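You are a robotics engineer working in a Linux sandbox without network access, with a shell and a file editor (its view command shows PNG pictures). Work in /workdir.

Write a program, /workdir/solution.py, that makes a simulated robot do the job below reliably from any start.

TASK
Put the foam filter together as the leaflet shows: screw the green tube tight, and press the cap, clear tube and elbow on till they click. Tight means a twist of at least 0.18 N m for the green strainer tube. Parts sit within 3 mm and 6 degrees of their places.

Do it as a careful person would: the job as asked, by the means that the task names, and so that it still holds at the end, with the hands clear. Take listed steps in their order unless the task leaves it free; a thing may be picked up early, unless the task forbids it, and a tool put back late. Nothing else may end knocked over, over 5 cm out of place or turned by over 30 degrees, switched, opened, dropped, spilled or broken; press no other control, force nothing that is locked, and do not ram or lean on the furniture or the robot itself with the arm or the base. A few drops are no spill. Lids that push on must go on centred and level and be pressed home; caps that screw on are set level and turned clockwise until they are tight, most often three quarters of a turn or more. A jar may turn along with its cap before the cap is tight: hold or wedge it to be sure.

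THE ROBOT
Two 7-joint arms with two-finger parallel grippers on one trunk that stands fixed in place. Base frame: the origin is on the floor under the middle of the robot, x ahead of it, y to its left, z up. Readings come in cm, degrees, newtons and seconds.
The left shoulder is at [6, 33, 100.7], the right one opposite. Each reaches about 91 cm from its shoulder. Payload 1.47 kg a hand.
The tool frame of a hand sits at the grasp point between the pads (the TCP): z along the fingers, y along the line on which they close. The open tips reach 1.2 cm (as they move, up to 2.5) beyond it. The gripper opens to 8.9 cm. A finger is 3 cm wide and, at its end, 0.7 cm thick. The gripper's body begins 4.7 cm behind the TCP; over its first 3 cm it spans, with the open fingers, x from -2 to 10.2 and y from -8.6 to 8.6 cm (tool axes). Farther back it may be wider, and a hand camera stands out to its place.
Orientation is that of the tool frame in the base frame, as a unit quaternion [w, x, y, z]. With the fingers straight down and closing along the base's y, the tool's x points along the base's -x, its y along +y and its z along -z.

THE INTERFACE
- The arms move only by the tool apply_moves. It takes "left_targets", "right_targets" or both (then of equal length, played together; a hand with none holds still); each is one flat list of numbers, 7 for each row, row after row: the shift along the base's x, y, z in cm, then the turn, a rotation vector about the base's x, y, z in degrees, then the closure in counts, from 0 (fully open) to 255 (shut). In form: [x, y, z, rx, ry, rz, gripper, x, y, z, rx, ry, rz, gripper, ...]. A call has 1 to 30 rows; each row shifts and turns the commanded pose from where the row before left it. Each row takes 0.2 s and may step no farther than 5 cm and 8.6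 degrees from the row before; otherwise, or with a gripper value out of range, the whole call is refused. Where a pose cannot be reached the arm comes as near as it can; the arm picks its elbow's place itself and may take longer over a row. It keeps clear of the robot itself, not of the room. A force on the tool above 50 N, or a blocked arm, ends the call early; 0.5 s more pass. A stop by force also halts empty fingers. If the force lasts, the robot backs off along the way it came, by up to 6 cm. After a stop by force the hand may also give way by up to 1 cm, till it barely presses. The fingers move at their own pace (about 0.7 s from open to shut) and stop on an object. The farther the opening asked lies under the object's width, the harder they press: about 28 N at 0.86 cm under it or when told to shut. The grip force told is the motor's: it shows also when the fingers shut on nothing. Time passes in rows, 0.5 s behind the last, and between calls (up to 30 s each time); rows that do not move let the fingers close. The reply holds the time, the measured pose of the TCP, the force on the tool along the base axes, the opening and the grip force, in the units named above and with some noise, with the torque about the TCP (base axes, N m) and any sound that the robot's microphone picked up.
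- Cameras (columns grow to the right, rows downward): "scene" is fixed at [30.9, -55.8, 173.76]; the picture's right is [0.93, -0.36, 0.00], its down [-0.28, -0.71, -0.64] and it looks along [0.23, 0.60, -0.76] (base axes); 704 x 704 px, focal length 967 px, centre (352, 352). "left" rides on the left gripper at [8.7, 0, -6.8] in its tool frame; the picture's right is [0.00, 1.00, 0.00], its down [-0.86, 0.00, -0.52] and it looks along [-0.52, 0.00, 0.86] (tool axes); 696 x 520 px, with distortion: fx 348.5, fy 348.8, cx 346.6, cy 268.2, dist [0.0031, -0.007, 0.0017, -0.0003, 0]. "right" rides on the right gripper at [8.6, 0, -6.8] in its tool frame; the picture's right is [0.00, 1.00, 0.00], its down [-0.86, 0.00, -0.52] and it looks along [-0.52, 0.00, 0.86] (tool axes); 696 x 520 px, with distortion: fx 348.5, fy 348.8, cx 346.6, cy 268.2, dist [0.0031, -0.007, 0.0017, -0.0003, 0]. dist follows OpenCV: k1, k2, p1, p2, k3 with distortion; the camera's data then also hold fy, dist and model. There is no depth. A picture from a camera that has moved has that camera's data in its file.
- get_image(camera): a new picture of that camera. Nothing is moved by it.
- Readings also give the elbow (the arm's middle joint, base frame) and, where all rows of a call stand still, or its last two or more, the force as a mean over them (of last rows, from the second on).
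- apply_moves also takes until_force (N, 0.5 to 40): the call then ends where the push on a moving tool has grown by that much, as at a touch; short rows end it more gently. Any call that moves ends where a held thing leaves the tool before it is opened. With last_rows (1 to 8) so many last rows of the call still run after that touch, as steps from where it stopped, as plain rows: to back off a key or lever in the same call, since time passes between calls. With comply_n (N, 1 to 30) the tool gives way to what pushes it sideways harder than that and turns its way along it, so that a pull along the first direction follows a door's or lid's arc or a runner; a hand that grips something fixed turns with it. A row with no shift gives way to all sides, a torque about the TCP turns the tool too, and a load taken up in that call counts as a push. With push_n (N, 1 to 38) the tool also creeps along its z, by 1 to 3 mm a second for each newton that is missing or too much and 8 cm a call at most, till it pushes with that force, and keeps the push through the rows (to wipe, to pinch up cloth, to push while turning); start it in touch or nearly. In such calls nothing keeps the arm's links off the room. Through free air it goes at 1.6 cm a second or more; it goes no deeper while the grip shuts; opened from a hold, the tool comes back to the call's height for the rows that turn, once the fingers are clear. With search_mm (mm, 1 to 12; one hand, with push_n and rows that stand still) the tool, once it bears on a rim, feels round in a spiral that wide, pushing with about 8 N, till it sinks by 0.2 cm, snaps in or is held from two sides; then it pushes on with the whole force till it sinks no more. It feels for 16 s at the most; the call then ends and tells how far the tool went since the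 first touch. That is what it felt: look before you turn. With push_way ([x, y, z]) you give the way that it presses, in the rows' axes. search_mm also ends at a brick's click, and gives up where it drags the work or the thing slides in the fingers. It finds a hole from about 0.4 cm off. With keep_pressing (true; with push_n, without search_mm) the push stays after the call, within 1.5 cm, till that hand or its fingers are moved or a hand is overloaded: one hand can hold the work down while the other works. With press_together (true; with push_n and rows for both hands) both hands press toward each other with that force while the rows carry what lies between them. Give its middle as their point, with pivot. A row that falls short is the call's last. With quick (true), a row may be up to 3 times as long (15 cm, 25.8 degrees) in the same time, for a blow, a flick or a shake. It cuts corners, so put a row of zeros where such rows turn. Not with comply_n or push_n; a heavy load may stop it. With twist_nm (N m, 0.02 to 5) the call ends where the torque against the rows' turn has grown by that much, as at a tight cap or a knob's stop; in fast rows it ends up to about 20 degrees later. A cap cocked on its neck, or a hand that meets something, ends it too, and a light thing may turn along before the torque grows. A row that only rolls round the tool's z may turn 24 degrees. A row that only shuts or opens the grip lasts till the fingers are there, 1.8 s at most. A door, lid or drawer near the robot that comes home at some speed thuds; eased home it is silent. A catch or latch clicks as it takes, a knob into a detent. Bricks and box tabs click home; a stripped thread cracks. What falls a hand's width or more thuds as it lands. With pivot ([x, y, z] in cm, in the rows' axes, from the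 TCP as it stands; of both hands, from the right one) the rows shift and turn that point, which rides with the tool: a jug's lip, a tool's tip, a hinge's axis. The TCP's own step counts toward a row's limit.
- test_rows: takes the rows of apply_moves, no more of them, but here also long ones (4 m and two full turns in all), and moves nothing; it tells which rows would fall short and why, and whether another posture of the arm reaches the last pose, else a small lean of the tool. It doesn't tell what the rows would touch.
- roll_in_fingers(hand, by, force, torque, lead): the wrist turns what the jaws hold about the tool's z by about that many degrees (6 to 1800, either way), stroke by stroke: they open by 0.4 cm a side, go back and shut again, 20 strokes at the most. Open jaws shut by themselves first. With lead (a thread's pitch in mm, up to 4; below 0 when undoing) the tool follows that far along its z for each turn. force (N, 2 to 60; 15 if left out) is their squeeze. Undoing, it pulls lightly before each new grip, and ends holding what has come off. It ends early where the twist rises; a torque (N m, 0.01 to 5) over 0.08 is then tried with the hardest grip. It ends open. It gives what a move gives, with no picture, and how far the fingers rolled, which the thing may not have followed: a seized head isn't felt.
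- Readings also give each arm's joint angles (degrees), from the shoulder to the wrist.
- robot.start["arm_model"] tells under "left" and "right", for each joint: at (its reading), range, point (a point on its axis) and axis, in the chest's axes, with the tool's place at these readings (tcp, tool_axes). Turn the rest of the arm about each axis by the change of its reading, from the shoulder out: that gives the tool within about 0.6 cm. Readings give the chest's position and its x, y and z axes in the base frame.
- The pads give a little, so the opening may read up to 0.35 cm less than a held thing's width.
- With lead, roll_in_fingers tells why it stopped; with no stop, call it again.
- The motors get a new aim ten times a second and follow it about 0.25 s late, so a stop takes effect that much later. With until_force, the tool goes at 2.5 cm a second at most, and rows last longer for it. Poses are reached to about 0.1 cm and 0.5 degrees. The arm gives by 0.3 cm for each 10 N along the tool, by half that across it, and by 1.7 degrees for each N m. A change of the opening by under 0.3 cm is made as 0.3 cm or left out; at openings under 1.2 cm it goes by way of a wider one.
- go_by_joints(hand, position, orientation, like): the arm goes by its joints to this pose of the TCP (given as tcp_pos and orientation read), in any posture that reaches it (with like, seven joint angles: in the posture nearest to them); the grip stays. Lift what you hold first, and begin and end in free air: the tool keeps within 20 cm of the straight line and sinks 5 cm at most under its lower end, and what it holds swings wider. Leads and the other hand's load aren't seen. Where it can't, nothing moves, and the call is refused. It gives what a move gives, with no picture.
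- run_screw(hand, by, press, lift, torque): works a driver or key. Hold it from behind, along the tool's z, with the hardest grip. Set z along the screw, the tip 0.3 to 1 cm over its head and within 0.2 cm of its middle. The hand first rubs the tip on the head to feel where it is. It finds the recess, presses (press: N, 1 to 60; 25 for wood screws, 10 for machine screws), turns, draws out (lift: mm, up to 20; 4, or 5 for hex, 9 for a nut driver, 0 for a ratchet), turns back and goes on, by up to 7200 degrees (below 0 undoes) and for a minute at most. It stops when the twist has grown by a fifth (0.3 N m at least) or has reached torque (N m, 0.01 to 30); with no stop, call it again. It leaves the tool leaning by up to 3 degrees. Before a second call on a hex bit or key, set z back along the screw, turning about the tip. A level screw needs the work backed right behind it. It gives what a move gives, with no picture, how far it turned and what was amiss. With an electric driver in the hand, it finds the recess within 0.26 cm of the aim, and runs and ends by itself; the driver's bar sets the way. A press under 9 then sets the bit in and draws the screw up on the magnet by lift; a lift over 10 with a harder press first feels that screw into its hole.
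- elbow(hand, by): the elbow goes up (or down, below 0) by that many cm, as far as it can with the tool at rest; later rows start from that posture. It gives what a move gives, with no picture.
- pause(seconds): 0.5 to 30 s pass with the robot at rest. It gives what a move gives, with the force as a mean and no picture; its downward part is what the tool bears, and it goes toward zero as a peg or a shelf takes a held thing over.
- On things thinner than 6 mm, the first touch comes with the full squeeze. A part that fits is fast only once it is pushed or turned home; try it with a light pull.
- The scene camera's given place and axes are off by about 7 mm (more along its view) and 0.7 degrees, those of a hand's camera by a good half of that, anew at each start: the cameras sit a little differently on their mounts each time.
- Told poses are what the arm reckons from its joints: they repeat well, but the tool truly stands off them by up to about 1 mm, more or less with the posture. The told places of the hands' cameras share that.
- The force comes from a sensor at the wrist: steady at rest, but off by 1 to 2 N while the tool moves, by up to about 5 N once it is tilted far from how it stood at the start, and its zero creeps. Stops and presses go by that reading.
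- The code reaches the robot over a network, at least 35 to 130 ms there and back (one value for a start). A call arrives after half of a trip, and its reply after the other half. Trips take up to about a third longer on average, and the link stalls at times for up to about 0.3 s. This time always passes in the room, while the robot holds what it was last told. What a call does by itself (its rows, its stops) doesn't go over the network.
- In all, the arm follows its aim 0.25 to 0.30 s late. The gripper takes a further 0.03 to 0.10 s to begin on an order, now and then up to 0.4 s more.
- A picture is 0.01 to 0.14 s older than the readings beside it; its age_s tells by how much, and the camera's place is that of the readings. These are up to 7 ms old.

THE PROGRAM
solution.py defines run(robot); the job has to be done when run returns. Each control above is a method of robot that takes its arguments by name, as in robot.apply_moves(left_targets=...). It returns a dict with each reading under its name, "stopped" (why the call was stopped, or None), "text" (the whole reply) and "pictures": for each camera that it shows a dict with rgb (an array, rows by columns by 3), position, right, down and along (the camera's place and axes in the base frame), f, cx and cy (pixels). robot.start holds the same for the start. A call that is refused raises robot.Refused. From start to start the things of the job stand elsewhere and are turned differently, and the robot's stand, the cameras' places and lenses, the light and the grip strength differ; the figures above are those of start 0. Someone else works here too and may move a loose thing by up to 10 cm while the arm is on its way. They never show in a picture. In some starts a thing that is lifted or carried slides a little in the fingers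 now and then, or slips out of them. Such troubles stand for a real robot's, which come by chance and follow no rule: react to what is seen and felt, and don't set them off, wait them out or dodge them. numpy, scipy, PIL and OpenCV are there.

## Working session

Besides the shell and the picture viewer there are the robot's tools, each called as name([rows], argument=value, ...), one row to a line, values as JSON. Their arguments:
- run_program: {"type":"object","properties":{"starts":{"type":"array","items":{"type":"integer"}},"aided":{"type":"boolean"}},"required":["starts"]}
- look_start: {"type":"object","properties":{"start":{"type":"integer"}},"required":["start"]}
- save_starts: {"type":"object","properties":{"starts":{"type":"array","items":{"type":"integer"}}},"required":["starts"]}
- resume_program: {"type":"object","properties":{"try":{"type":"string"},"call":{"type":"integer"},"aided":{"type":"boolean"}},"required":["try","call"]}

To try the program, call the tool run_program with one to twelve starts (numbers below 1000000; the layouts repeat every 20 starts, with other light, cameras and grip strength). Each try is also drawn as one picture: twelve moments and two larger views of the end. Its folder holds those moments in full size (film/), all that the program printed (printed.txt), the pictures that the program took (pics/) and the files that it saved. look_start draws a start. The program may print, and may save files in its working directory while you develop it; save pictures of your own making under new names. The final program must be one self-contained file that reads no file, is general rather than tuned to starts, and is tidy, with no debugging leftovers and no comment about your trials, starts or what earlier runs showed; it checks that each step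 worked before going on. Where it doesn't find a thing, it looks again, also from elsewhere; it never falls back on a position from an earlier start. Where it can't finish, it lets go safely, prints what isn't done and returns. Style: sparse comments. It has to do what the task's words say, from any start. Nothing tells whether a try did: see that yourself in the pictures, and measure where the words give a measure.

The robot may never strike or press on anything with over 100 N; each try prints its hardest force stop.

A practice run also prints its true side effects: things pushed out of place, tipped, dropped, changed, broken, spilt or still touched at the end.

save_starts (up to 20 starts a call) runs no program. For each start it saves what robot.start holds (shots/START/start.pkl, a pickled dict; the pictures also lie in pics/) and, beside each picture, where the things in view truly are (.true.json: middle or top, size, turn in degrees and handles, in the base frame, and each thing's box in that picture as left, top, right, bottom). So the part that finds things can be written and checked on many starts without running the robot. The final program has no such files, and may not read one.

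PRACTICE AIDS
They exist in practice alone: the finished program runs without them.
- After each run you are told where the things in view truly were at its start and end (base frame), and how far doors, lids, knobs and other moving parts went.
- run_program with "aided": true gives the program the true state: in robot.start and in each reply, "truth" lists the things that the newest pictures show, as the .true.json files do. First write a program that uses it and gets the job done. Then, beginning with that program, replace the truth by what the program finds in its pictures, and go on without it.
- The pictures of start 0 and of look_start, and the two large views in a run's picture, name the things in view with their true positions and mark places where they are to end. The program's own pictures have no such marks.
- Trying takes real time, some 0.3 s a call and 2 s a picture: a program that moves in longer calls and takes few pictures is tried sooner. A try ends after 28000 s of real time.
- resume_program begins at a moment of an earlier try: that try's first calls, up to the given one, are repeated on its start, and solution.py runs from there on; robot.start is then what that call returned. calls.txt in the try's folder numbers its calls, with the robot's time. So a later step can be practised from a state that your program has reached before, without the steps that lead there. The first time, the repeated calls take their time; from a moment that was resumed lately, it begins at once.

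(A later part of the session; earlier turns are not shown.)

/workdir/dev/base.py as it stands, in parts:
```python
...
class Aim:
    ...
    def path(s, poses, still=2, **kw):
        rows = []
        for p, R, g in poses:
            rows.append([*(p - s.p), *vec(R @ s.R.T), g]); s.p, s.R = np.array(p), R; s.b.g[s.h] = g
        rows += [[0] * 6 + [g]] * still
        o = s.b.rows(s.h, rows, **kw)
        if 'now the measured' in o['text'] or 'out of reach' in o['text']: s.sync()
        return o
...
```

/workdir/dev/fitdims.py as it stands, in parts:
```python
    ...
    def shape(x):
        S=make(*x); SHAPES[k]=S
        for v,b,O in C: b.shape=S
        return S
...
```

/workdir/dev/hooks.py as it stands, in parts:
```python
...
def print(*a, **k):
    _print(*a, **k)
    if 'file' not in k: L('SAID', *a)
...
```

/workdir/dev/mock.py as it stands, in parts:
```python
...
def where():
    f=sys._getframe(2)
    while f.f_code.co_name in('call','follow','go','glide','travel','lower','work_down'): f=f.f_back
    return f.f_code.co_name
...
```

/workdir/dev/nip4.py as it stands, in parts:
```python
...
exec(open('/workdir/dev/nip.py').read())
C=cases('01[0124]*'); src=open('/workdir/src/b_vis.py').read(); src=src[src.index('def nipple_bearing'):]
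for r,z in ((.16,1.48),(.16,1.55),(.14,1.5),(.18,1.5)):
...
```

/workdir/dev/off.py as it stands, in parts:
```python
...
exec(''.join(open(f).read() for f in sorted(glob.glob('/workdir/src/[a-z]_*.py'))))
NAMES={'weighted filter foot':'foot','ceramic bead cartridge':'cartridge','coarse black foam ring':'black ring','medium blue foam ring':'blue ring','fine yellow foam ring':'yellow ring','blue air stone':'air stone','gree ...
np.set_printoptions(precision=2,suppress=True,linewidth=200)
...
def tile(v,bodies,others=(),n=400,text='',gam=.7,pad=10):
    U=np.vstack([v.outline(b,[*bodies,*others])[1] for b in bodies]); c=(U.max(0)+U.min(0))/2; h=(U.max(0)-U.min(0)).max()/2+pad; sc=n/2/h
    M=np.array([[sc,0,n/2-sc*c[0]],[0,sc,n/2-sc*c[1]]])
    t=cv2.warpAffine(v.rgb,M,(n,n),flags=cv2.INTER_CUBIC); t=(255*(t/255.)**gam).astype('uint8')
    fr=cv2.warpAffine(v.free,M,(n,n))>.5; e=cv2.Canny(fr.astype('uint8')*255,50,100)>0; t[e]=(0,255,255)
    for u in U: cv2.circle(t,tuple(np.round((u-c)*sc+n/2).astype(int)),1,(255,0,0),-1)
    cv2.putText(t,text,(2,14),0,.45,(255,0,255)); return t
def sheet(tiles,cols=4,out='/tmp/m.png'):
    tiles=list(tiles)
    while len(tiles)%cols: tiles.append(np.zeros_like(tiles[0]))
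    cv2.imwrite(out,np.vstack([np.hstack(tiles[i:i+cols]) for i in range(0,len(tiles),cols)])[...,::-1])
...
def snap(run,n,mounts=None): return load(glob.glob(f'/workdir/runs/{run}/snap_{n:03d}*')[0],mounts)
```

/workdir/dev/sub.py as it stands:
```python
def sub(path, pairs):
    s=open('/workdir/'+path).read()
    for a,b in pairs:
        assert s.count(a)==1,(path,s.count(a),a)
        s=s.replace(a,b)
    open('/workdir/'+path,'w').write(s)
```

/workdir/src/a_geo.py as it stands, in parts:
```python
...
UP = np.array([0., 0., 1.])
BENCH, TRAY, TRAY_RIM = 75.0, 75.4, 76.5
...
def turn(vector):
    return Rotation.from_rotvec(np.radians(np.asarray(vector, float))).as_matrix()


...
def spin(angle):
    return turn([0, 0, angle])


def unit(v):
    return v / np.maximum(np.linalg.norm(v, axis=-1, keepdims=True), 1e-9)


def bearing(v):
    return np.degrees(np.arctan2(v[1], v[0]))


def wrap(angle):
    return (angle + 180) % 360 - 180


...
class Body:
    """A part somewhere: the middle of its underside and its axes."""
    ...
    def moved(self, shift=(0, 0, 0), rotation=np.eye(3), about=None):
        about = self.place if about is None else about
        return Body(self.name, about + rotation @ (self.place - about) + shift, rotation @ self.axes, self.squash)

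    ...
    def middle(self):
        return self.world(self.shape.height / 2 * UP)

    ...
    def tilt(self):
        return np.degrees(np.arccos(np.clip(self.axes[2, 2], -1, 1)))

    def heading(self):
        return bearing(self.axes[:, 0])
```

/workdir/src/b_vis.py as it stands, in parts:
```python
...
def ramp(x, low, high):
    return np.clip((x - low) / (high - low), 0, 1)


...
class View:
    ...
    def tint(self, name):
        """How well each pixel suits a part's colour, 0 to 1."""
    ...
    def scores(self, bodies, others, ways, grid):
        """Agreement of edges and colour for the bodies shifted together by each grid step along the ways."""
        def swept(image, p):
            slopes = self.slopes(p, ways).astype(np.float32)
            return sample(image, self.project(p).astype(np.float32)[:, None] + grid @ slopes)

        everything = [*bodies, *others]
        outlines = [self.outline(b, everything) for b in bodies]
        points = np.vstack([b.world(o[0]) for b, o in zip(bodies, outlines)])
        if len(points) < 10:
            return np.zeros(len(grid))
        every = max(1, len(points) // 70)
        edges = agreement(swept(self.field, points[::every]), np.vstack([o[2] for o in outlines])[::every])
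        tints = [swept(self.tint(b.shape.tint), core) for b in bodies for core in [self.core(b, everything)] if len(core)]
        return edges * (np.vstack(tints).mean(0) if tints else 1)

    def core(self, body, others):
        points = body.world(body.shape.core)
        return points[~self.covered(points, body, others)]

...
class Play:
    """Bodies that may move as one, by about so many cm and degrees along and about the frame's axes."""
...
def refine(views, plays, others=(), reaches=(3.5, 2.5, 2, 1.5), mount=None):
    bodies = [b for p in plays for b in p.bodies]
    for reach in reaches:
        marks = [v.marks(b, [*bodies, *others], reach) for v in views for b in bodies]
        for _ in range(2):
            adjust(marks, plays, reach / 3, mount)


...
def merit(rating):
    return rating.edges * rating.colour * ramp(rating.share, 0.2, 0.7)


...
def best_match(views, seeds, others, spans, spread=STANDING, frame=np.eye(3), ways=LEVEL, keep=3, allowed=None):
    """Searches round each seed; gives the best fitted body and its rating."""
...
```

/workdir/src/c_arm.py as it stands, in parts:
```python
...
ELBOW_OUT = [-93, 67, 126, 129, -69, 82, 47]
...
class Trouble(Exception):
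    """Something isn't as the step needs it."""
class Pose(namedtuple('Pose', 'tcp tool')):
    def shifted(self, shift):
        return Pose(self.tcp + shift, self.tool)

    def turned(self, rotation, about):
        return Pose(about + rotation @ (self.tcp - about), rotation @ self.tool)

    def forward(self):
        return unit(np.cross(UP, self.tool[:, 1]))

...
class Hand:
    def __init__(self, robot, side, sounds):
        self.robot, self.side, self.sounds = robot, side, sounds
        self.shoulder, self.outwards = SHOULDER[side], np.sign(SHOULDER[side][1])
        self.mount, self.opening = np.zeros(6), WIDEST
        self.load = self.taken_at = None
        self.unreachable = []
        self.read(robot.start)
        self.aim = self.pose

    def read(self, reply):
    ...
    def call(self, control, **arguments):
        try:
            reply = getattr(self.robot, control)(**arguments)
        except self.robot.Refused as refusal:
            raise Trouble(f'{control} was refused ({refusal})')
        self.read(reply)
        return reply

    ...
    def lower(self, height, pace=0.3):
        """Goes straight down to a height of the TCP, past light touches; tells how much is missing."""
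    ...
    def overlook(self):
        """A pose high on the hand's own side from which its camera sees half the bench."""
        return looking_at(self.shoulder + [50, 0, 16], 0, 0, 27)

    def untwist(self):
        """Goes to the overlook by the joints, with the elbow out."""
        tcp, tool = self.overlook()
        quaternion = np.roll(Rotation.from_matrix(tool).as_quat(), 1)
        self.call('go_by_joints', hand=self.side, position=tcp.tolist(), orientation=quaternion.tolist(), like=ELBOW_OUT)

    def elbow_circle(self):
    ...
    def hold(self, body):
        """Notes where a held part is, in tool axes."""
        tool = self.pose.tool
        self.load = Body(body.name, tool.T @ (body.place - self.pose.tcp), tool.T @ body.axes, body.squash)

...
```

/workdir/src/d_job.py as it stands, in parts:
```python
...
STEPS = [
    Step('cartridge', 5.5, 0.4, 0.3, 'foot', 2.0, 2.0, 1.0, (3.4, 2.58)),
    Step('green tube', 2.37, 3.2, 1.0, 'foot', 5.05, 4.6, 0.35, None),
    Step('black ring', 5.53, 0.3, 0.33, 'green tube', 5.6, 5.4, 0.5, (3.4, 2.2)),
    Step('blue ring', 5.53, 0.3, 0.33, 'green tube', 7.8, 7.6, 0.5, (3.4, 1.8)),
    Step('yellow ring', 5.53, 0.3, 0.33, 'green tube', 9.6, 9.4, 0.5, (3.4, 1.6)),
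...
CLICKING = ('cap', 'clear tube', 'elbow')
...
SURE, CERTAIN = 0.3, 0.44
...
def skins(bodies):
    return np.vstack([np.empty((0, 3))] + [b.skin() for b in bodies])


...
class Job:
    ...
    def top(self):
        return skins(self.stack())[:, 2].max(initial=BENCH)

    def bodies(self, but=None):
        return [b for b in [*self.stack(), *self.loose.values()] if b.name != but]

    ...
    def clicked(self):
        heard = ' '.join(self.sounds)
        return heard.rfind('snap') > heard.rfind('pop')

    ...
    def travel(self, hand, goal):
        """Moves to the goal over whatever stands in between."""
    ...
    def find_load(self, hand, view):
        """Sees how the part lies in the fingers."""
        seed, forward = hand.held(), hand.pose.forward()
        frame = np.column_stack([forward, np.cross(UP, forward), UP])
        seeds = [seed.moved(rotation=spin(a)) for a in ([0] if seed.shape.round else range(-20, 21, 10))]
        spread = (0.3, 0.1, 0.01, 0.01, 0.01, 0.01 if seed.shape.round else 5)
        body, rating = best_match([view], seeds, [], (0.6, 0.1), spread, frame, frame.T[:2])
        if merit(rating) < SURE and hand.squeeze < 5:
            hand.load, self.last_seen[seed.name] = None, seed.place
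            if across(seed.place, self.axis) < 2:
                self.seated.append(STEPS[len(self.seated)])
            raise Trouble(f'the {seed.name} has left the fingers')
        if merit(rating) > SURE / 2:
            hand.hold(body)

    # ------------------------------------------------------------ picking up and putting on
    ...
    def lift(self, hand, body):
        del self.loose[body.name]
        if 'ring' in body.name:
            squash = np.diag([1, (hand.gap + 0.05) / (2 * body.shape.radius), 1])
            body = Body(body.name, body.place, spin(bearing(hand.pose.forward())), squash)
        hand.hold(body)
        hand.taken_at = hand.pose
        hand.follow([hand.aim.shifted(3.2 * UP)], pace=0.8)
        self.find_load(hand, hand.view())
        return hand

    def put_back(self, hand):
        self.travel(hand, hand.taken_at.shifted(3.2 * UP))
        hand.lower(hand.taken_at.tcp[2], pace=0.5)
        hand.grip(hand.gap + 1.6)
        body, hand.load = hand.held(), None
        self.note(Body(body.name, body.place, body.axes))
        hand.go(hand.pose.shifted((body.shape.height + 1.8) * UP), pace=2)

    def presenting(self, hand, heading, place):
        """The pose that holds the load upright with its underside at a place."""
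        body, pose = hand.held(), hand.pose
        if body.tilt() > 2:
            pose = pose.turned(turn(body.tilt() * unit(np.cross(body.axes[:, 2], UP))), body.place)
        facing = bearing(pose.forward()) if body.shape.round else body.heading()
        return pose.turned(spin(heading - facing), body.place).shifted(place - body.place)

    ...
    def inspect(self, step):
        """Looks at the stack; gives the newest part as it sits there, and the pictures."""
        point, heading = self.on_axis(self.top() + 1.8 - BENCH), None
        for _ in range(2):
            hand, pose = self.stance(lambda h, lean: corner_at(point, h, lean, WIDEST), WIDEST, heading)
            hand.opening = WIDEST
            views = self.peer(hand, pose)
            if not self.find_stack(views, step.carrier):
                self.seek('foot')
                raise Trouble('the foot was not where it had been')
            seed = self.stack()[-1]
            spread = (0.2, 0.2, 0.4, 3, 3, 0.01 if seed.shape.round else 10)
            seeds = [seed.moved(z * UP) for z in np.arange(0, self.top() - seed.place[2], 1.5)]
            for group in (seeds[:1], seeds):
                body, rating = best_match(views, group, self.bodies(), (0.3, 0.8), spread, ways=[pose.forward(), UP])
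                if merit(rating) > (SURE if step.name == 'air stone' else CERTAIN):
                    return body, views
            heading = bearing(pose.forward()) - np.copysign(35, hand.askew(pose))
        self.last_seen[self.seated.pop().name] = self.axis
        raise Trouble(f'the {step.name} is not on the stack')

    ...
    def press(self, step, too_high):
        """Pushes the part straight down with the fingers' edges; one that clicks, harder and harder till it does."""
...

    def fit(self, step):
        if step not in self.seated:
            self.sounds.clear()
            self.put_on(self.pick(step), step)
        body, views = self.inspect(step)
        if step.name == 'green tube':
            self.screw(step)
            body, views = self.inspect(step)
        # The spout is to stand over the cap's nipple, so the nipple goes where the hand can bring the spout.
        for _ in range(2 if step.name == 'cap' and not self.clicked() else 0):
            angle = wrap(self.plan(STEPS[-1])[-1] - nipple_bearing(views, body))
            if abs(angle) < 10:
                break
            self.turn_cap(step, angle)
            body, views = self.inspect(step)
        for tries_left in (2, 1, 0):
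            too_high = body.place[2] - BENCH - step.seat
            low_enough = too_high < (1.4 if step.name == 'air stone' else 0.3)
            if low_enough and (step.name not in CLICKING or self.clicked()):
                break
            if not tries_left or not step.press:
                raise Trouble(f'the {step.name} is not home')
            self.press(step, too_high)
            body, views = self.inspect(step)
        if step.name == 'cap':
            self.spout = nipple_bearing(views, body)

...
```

View /tmp/m.png

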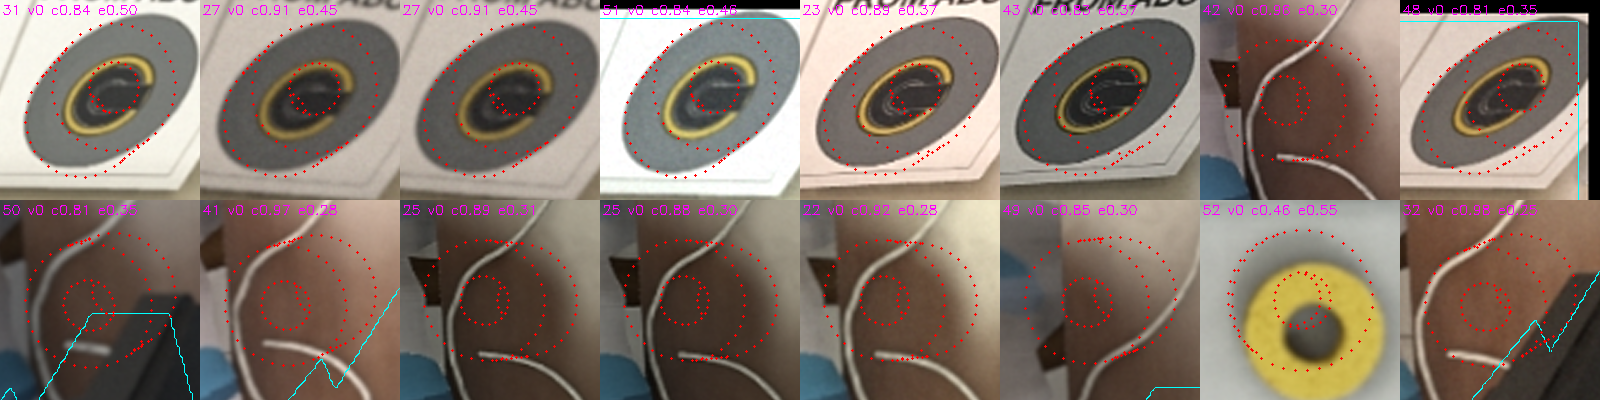

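```bash
cd /workdir && grep -h "inspect  -> (<elbow" runs/01[45]*/log.txt | sed 's/.* h\(-\?[0-9]*\) .* H\(-\?[0-9.]*\)>.*/\1 \2/' | awk '{printf "%d ", $1-$2}'; echo; cat > dev/elb.py <<'E'
exec(open('/workdir/dev/off.py').read())
import re
rows=[]
for f in sorted(glob.glob('/workdir/runs/01[45]*/log.txt')):
    run=f.split('/')[-2]; txt=open(f).read()
    for m in re.finditer(r' match \(v(\d+)\) \(<elbow \[(.*?)\] t[\d.]+ h(-?\d+) ERR\?? \[(.*?)\] T\d+ H(.*?)>.*R\[(.*?)\]',txt):
        r=np.array(m[6].split(),float)
        if int(m[1])>20: rows.append((r[1]*r[2]*ramp(r[0],.2,.7),r,run,int(m[1]),np.array(m[2].split(),float),float(m[3]),float(m[5])))
rows.sort(key=lambda r:r[0])
print([(round(float(r[0]),2),int(r[5]-r[6])) for r in rows])
sheet([tile(snap(run,n),[Body('elbow',p,spin(h))],n=250,text=f'{run[-2:]} {n} {r} {h-H:.0f}',gam=.6,pad=30) for m,r,run,n,p,h,H in rows[:12]],6)
E
python3 dev/elb.py
```

```text
4 0 1 0 -3 0 -1 0 0 0 0 0 0 1 1 0 0 0 2 2 1 0 1 2 1 1 0 1 -1 1 1 0 
[(0.1, -11), (0.12, -11), (0.14, -1), (0.14, 0), (0.17, -1), (0.18, 0), (0.2, -1), (0.2, -1), (0.21, 0), (0.21, -10), (0.22, -10), (0.26, 0), (0.29, -11), (0.32, 0), (0.33, 9), (0.34, 10), (0.35, -5), (0.37, 1), (0.38, 1), (0.39, 0), (0.4, 0), (0.41, 0), (0.43, -5), (0.43, -2), (0.45, 1), (0.45, 0), (0.46, 1), (0.46, 0), (0.47, 0), (0.47, 0), (0.48, 0), (0.49, -1), (0.5, 0), (0.5, 0), (0.5, -1), (0.51, 0), (0.53, 0), (0.54, 0), (0.55, -1), (0.56, 0), (0.56, 0), (0.57, -1), (0.58, 0), (0.6, 0), (0.65, 1), (0.67, 0), (0.68, 0), (0.69, 0), (0.69, -1), (0.69, 0), (0.7, -1), (0.72, -1), (0.73, 0), (0.73, 1), (0.74, 0), (0.74, 0)]
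```

View /tmp/m.png

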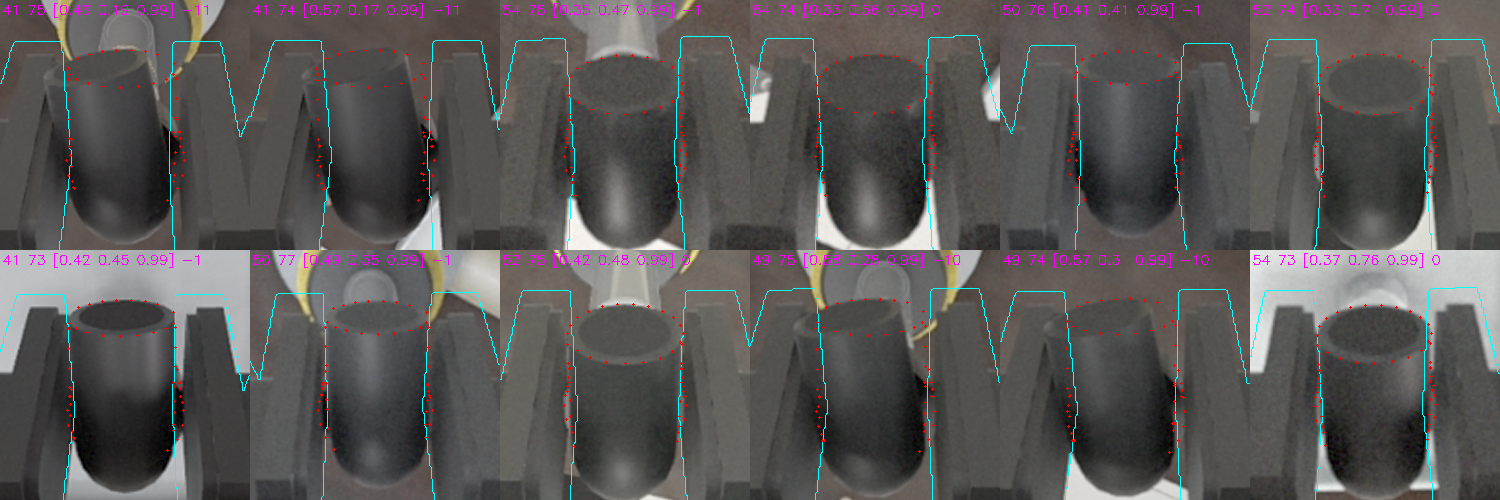

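```bash
cd /workdir && for f in runs/01[45]*/log.txt; do echo -n "$f "; grep "inspect  -> (<elbow" $f | sed 's/.* h\(-\?[0-9]*\) .* H\(-\?[0-9.]*\)>.*/\1(\2)/' | tr '\n' ' '; grep END $f | sed "s/.*'cap': (\[[^]]*\], [0-9.]*, [0-9]*, \(-\?[0-9.]*\)).*/cap \1/"; done
```

```text
runs/014_start25/log.txt 20(16.0) 24(24.0) cap 25.0
runs/014_start27/log.txt 37(36.0) 36(36.0) cap 36.0
runs/014_start41/log.txt 42(45.0) 36(36.0) cap 39.0
runs/014_start43/log.txt 27(28.0) 28(28.0) cap 29.0
runs/014_start46/log.txt 33(33.0) 28(28.0) cap 31.0
runs/014_start49/log.txt 34(34.0) 26(26.0) cap 33.0
runs/014_start52/log.txt 17(17.0) 19(18.0) cap 19.0
runs/014_start54/log.txt cap -91.0
runs/015_start40/log.txt cap 39.0
runs/015_start42/log.txt 26(25.0) 25(25.0) cap 25.0
runs/015_start44/log.txt 29(29.0) 29(29.0) cap 28.0
runs/015_start48/log.txt 40(38.0) 40(38.0) cap 40.0
runs/015_start50/log.txt 32(31.0) 29(29.0) cap 29.0
runs/015_start51/log.txt cap -88.0
runs/015_start53/log.txt 32(31.0) 33(31.0) cap 30.0
runs/015_start54/log.txt 33(32.0) 31(30.0) cap 31.0
runs/015_start55/log.txt 29(29.0) 31(30.0) cap 29.0
runs/015_start57/log.txt 28(29.0) 29(28.0) cap 28.0
runs/015_start58/log.txt cap -92.0
runs/015_start59/log.txt 32(31.0) 31(31.0) cap 30.0
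```

```bash
cd /workdir && cat > dev/insp.py <<'E'
exec(open('/workdir/dev/off.py').read())
import re,collections,multiprocessing as mp
cv2.setNumThreads(1)
jobs=[]
for f in sorted(glob.glob('/workdir/runs/01[45]*/log.txt')):
    run=f.split('/')[-2]; txt=open(f).read()
    for m in re.finditer(r'inspect  -> \(<([a-z ]+) \[(.*?)\] t[\d.]+( h-?\d+)?.*\(v(\d+) v(\d+)\)\)',txt):
        jobs.append((run,m[1],np.array(m[2].split(),float),float(m[3][2:]) if m[3] else 0,int(m[4]),int(m[5])))
def work(j):
    run,name,p,h,*ns=j
    V=[snap(run,n) for n in ns]; k=[s.name for s in STEPS].index(name)
    st=[Body(n,[p[0],p[1],75+z],spin(h)) for n,z in [('foot',0)]+[(s.name,s.seat) for s in STEPS[:k+1]]]
    play=Play(st,(1,1,.01,.05,.05,.01)); refine(V,[play])
    seed=st[-1]; top=skins(st)[:,2].max(); fw=unit(np.cross(UP,V[1].tool[:,1]))
    spread = (0.2, 0.2, 0.4, 3, 3, 0.01 if seed.shape.round else 10)
    out=[]
    for z in np.arange(0,top-seed.place[2],1.5):
        b,r=best_match(V,[seed.moved(z*UP)],st,(0.3,0.8),spread,ways=[fw,UP]); out.append((b.place[2]-seed.place[2],merit(r)))
    return name,np.array(out)
D=collections.defaultdict(list)
with mp.Pool(2) as P:
    for r in P.map(work,jobs): D[r[0]].append(r[1])
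for k,a in D.items():
    a=np.array(a); hi=np.where(a[:,:,0]>(1.4 if k=='air stone' else .6),a[:,:,1],0).max(1)
    print(k,len(a),'seat min %.2f'%a[:,0,1].min(),'higher max %.2f'%hi.max(),'margin min %.2f'%(a[:,0,1]-hi).min())
    if k=='air stone': print(a.reshape(len(a),-1))
E
time python3 dev/insp.py
```

```text
cartridge 18 seat min 0.57 higher max 0.43 margin min 0.22
green tube 36 seat min 0.73 higher max 0.82 margin min -0.00
black ring 18 seat min 0.70 higher max 0.55 margin min 0.23
blue ring 17 seat min 0.72 higher max 0.53 margin min 0.27
yellow ring 17 seat min 0.79 higher max 0.52 margin min 0.31
air stone 17 seat min 0.31 higher max 0.57 margin min -0.14
[[ 0.75  0.46  1.22  0.56  2.07  0.44]
 [-0.27  0.61  1.15  0.64  2.16  0.35]
 [ 0.86  0.54  1.25  0.56  2.19  0.42]
 [ 0.72  0.42  1.32  0.59  2.07  0.48]
 [ 0.94  0.48  1.38  0.57  2.03  0.49]
 [-0.18  0.61  1.26  0.54  1.95  0.51]
 [ 0.84  0.52  1.32  0.62  2.19  0.56]
 [ 0.81  0.43  1.3   0.54  2.15  0.42]
 [-0.2   0.55  1.25  0.52  2.52  0.37]
 [ 0.68  0.31  1.25  0.52  2.01  0.45]
 [ 0.48  0.48  1.27  0.48  2.2   0.42]
 [-0.2   0.68  1.22  0.66  2.13  0.5 ]
 [ 0.74  0.55  1.35  0.59  2.06  0.57]
 [ 0.81  0.45  1.21  0.56  2.03  0.42]
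 [ 0.58  0.44  1.22  0.52  2.11  0.39]
 [ 0.37  0.49  1.25  0.62  2.04  0.55]
 [-0.31  0.54  1.24  0.57  1.95  0.44]]
cap 51 seat min 0.63 higher max 0.52 margin min 0.17
clear tube 34 seat min 1.14 higher max 0.99 margin min 0.23
elbow 32 seat min 0.44 higher max 0.42 margin min 0.12
real	0m33.820s
user	1m1.837s
sys	0m5.079s
```

```bash
cd /workdir && cat > /tmp/e.py <<'E'
import sys; sys.path.insert(0,'dev')
from sub import sub
sub('src/d_job.py',[
("""            seeds = [seed.moved(z * UP) for z in np.arange(0, self.top() - seed.place[2], 1.5)]
            for group in (seeds[:1], seeds):
                body, rating = best_match(views, group, self.bodies(), (0.3, 0.8), spread, ways=[pose.forward(), UP])
                if merit(rating) > (SURE if step.name == 'air stone' else CERTAIN):
                    return body, views
""","""            found = [best_match(views, [seed.moved(z * UP)], self.bodies(), (0.3, 0.8), spread, ways=(pose.forward(), UP))
                     for z in np.arange(0, self.top() - seed.place[2], 1.5)]
            body, rating = max(found, key=lambda f: merit(f[1]) - 0.1 * abs(f[0].place[2] - seed.place[2]))
            if merit(rating) > SURE:
                return body, views
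"""),
("""            too_high = body.place[2] - BENCH - step.seat
            low_enough = too_high < (1.4 if step.name == 'air stone' else 0.3)
            if low_enough and (step.name not in CLICKING or self.clicked()):
                break
            if not tries_left or not step.press:
                raise Trouble(f'the {step.name} is not home')
            self.press(step, too_high)
""","""            if self.is_home(step, body):
                break
            if not tries_left or not step.press:
                raise Trouble(f'the {step.name} is not home')
            self.press(step, body.place[2] - BENCH - step.seat)
"""),
("""    def fit(self, step):
""","""    def is_home(self, step, body):
        too_high = body.place[2] - BENCH - step.seat
        if step.name in CLICKING:
            straight = step.name != 'elbow' or abs(wrap(body.heading() - self.spout)) < 5
            return self.clicked() and straight and too_high < 0.45
        # The stone's depth is hard to see inside the tube, but it shows where it sticks out.
        return too_high < (1.7 if step.name == 'air stone' else 0.33)

    def fit(self, step):
"""),
("""        seeds = [seed.moved(rotation=spin(a)) for a in ([0] if seed.shape.round else range(-20, 21, 10))]
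        spread = (0.3, 0.1, 0.01, 0.01, 0.01, 0.01 if seed.shape.round else 5)
        body, rating = best_match([view], seeds, [], (0.6, 0.1), spread, frame, frame.T[:2])
        if merit(rating) < SURE and hand.squeeze < 5:
""","""        tall, bent = seed.shape.height > 5, not seed.shape.round
        slides = np.outer([0, -4, 4, -8, 8], tall * frame[:, 1] + 2.5 * bent * UP)[:5 if tall or bent else 1]
        seeds = [seed.moved(rotation=turn(slide), about=seed.middle() if tall else None) for slide in slides]
        spread = (0.3, 0.1, 0.01, 0.01, 3 if tall else 0.01, 5 if bent else 0.01)
        body, rating = best_match([view], seeds, [], (0.6, 0.1), spread, frame, frame.T[:2])
        if merit(rating) < SURE and hand.squeeze < 5:
"""),
("""        if merit(rating) > SURE / 2:
            hand.hold(body)
""","""        if rating.edges * rating.colour > 0.7 * SURE:
            hand.hold(body)
"""),
("""        if body.tilt() > 2:
            pose = pose.turned(turn(body.tilt() * unit(np.cross(body.axes[:, 2], UP))), body.place)
""","""        pose = pose.turned(turn(body.tilt() * unit(np.cross(body.axes[:, 2], UP))), body.place)
"""),
])
E
python3 /tmp/e.py; cat dev/mock.py
```

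```text
# kinematic mock with stubbed vision and a min-norm IK: catches python errors, shows plans and postures
import sys,glob,json,pickle,os
os.environ['OMP_NUM_THREADS']='1'; os.environ['OPENBLAS_NUM_THREADS']='1'
sys.path.insert(0,'/workdir/dev'); import ik as K
src=''.join(open(f).read() for f in sorted(glob.glob('/workdir/src/[a-z]_*.py')))
for e in filter(None,os.environ.get('SUB','').split(';;')):
    a,b=e.split('=>'); assert a in src,a; src=src.replace(a,b)
exec(src)
N={'weighted filter foot':'foot','ceramic bead cartridge':'cartridge','coarse black foam ring':'black ring','medium blue foam ring':'blue ring','fine yellow foam ring':'yellow ring','blue air stone':'air stone','green strainer tube':'green tube','black filter cap':'cap','clear lift tube':'clear tube','black outlet elbow':'elbow'}
def where():
    f=sys._getframe(2)
    while f.f_code.co_name in('call','follow','go','glide','travel','lower','work_down'): f=f.f_back
    return f.f_code.co_name
class Fake:
    class Refused(Exception): pass
    def __init__(s,n):
        s.start=pickle.load(open(f'/workdir/shots/{n}/start.pkl','rb')); s.o={k:v for k,v in s.start.items() if k not in('pictures','arm_model')}; s.o['text']=''; s.rows=0; s.calls=0; s.pics=0; s.turn=0; s.n=0
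        s.jump=(0,); s.lim=(999,); s.sv=(9,); s.resets=0; s.elb=200; s.wide=0; s.short=0; s.elbows=0
        for h in SHOULDER: s.set(h,np.array(s.o[h+'_joint angles']))
    def set(s,h,q):
        p,R,_,pt=K.fk(h,q); s.o[h+'_joint angles']=q; s.o[h+'_tcp_pos']=p; s.o[h+'_orientation']=np.roll(Rotation.from_matrix(R).as_quat(),1); s.o[h+'_elbow']=pt[3]
    def apply_moves(s,left_targets=None,right_targets=None,**kw):
        h='left' if left_targets else 'right'; rows=np.reshape(left_targets or right_targets,(-1,7)); s.rows+=len(rows); s.calls+=1
        assert len(rows)<=30 and np.linalg.norm(rows[:,:3],axis=1).max()<=5 and np.linalg.norm(rows[:,3:6],axis=1).max()<=8.6
        q=s.o[h+'_joint angles']; p,R,_,_=K.fk(h,q); short=False
        for r in rows:
            if not r[:6].any(): continue
            q0=q; n=1+int(max(np.linalg.norm(r[:3])/2,np.linalg.norm(r[3:6])/4))
            for _ in range(n): p=p+r[:3]/n; R=turn(r[3:6]/n)@R; q=K.ik(h,q,p,R)
            w=(cur[0].name[:5],where(),h[0],*q.round().astype(int).tolist())
            m=np.minimum(q-K.RANGE[:,0],K.RANGE[:,1]-q); err=np.linalg.norm(K.fk(h,q)[0]-p)
            s.jump=max(s.jump,(int(abs(q-q0).max()+100*(err>.3)),*w)); s.lim=min(s.lim,(int(m.min()),*w))
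            if os.environ.get('FAIL') and (abs(q-q0).max()>45 or m.min()<0 or err>.3): q=q0; short=True; s.short+=1; break
            e=K.fk(h,q)[3][3]; s.elb=min(s.elb,e[2]); s.wide=max(s.wide,abs(e[1]))
        s.set(h,q); s.sv=min(s.sv,(round(float(K.sv(h,q)),2),))
        g=8.9*(1-rows[-1,6]/255); s.o[h+'_finger_gap']=max(g,cur[0].width-.1); s.o[h+'_finger_force']=20*(g<cur[0].width-.1); s.o['stopped']=None; s.o[h+'_moment']=[0,0,0]
        if 'twist_nm' in kw:
            s.turn-=rows[:,5].sum()
            if s.turn>1220: s.o['stopped']='twist'
        if s.turn>1220 and -2.5<rows[0,5]<-.5: s.o[h+'_moment']=[0,0,.3]
        s.o[h+'_contact_force']=[0,0,20*(g<1.5 and where()=='bear')]
        s.n+=1; s.o['text']=('heard: snap' if s.n%7==0 and where()=='press' else '')+('\nout of reach' if short else '')
        return dict(s.o)
    def go_by_joints(s,hand,position,orientation,like):
        R=Rotation.from_quat(np.roll(orientation,-1)).as_matrix(); q=K.ik(hand,like,np.array(position),R,it=100)
        for _ in range(30):
            v=np.linalg.svd(K.fk(hand,q)[2])[2][-1]; q=K.ik(hand,q+.5*v*(v@(like-q)),np.array(position),R)
        s.set(hand,q); s.resets+=1; s.home=q; s.rows+=15; s.o['text']=''; return dict(s.o)
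    def elbow(s,hand,by):
        q=s.o[hand+'_joint angles']; p,R,_,pt=K.fk(hand,q); goal=pt[3][2]+by; s.elbows+=1; s.rows+=8
        for _ in range(200):
            z=K.fk(hand,q)[3][3][2]; v=np.linalg.svd(K.fk(hand,q)[2])[2][-1]
            if (goal-z)*by<=0: break
            dz=K.fk(hand,q+.1*v)[3][3][2]-z; q2=K.ik(hand,q+2*v*np.sign(dz*by),p,R)
            if (K.fk(hand,q2)[3][3][2]-z)*by<=0 or (q2<K.RANGE[:,0]).any() or (q2>K.RANGE[:,1]).any(): break
            q=q2
        s.set(hand,q); s.o['text']=''; return dict(s.o)
    def test_rows(s,**kw): return {}
good=Rating(1,1,1); cur=[STEPS[0]]
def best_match(views,seeds,*a,**k): return (T[seeds[0].name] if len(seeds)>11 else seeds[0]).moved(),good
def sweep(views,poses,*a,**k): return T[poses[0].name].moved(),good
def scan(*a,**k): return 1,np.zeros(3)
def refine(*a,**k): pass
def rate(*a,**k): return good
nb=[0]
def nipple_bearing(v,c):
    return nb[0]
def V(s):
    s.robot.pics+=1; v=type('V',(),{})(); v.eye=s.pose.tcp; return v
_wd=Hand.work_down
Hand.work_down=lambda s,h,k:_wd(s,h+(.7 if k>.9 else 0),k)
Hand.view=V; Job.calibrate=lambda *a:None
def wrapm(name,f):
    g=getattr(Job,name)
    def w(s,*a,**k): r=g(s,*a,**k); f(s,a,r); return r
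    setattr(Job,name,w)
out=[]
_fit=Job.fit
def fit(s,step): cur[0]=step; out.append('| '+step.name[:5]); _fit(s,step)
Job.fit=fit
wrapm('plan',lambda s,a,r:out.append('%s%d/%d/%d'%(r[0].side[0],r[1],r[2],r[3])))
wrapm('sweep_round',lambda s,a,r:out.append('S%s%d:%d..%d'%(r[0].side[0],*r[1:])))
wrapm('press',lambda s,a,r:out.append('P'))
wrapm('stance',lambda s,a,r:out.append('%s%d'%(r[0].side[0],bearing(r[1].forward()))) if cur[0].name in CLICKING else 0)
wrapm('turn_cap',lambda s,a,r:nb.__setitem__(0,nb[0]+a[1]))
said=[]
print=lambda *a:said.append(' '.join(map(str,a)))
def one(n):
    global T
    T={}; rng=np.random.default_rng(n)
    for f in glob.glob(f'/workdir/shots/{n%20}/pics/*.true.json'):
        for t in json.load(open(f))['things']:
            if t['name'] in N: k=N[t['name']]; T[k]=Body(k,np.array([*t['centre'][:2],t['foot_top_z'][0]])-(k=='elbow')*np.array([.7,0,0]),spin(t['yaw']*(k=='elbow')))
    if n>=20: d=np.r_[rng.uniform(-3,3,2),0]; T={k:b.moved(d) for k,b in T.items()}
    out.clear(); said.clear(); nb[0]=rng.uniform(-180,180); r=Fake(n%20); run(r)
    return n,r.jump,r.lim,r.sv[0],r.resets+r.elbows/1000,r.short,round(r.elb),round(r.wide),int(r.rows*.2+r.calls*.7),r.pics,r.home.round().astype(int).tolist(),' '.join(out),' '.join(said)
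if __name__=='__main__':
    import multiprocessing as mp, builtins
    ns=list(map(int,sys.argv[1:])) or list(range(20)); R=mp.Pool().map(one,ns,1); v=os.environ.get('V','')
    for r in R:
        if v or r[1][0]>35 or r[2][0]<8 or 'put together' not in r[-1]: builtins.print(*r[:10 if v!='2' else 13],r[-1] if 'put together' not in r[-1] else '')
    builtins.print('home',R[0][10],'jumps',sorted(r[1][0] for r in R)[::-1][:10],'lims',sorted(r[2][0] for r in R)[:10],'sv',sorted(r[3] for r in R)[:6],'resets',np.mean([r[4] for r in R]),'elbow z',min(r[6] for r in R),'y',max(r[7] for r in R),'time',np.mean([r[8] for r in R]))
```

```bash
cd /workdir && cat > /tmp/e.py <<'E'
import sys; sys.path.insert(0,'dev')
from sub import sub
sub('src/d_job.py',[
("""        tall, bent = seed.shape.height > 5, not seed.shape.round
        slides = np.outer([0, -4, 4, -8, 8], tall * frame[:, 1] + 2.5 * bent * UP)[:5 if tall or bent else 1]
        seeds = [seed.moved(rotation=turn(slide), about=seed.middle() if tall else None) for slide in slides]
        spread = (0.3, 0.1, 0.01, 0.01, 3 if tall else 0.01, 5 if bent else 0.01)
""","""        seeds, spread = [seed], [0.3, 0.1, 0.01, 0.01, 0.01, 0.01]
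        if seed.shape.height > 5:
            seeds += [seed.moved(rotation=turn(a * frame[:, 1]), about=seed.middle()) for a in (-8, -4, 4, 8)]
            spread[4] = 3
        elif not seed.shape.round:
            seeds += [seed.moved(rotation=spin(a)) for a in (-20, -10, 10, 20)]
            spread[5] = 5
"""),
("""        hand.taken_at = hand.pose
""","""        hand.taken_from = bearing(hand.pose.forward()), body.place
"""),
("""        self.travel(hand, hand.taken_at.shifted(3.2 * UP))
        hand.lower(hand.taken_at.tcp[2], pace=0.5)
""","""        pose = self.presenting(hand, *hand.taken_from)
        self.travel(hand, pose.shifted(3.2 * UP))
        hand.lower(pose.tcp[2], pace=0.5)
"""),
("""            found = [best_match(views, [seed.moved(z * UP)], self.bodies(), (0.3, 0.8), spread, ways=(pose.forward(), UP))
                     for z in np.arange(0, self.top() - seed.place[2], 1.5)]
""","""            seeds = [seed.moved(z * UP) for z in np.arange(0, self.top() - seed.place[2], 1.5)]
            ways = pose.forward(), UP
            found = [best_match(views, [s], self.bodies(), (0.3, 0.8), spread, ways=ways) for s in seeds]
"""),
])
sub('src/c_arm.py',[("self.load = self.taken_at = None","self.load = self.taken_from = None"),
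("""        tcp, tool = self.overlook()
        quaternion = np.roll(Rotation.from_matrix(tool).as_quat(), 1)
        self.call('go_by_joints', hand=self.side, position=tcp.tolist(), orientation=quaternion.tolist(), like=ELBOW_OUT)
""","""        tcp, tool = self.overlook()
        quaternion = np.roll(Rotation.from_matrix(tool).as_quat(), 1).tolist()
        self.call('go_by_joints', hand=self.side, position=tcp.tolist(), orientation=quaternion, like=ELBOW_OUT)
""")])
sub('src/b_vis.py',[("""        tints = [swept(self.tint(b.shape.tint), core) for b in bodies for core in [self.core(b, everything)] if len(core)]
""","""        cores = [(b.shape.tint, self.core(b, everything)) for b in bodies]
        tints = [swept(self.tint(tint), core) for tint, core in cores if len(core)]
""")])
E
python3 /tmp/e.py; sed -i 's/good=Rating(1,1,1)/good=Rating(1,1,1,100)/' dev/mock.py; ./build.sh; awk 'length>120 {print FILENAME": "FNR": "length}' src/*.py; time python3 dev/mock.py; ./build.sh dev
```

```text
1322 solution.py
home [-92, 67, 126, 128, -69, 82, 47] jumps [18, 18, 17, 17, 17, 17, 17, 17, 17, 17] lims [14, 14, 15, 16, 16, 17, 17, 17, 18, 19] sv [0.25, 0.25, 0.25, 0.26, 0.27, 0.27] resets 2.0087499999999996 elbow z 98 y 63 time 555.9
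1428 solution.py
real	0m23.429s
user	0m46.130s
sys	0m0.128s
```

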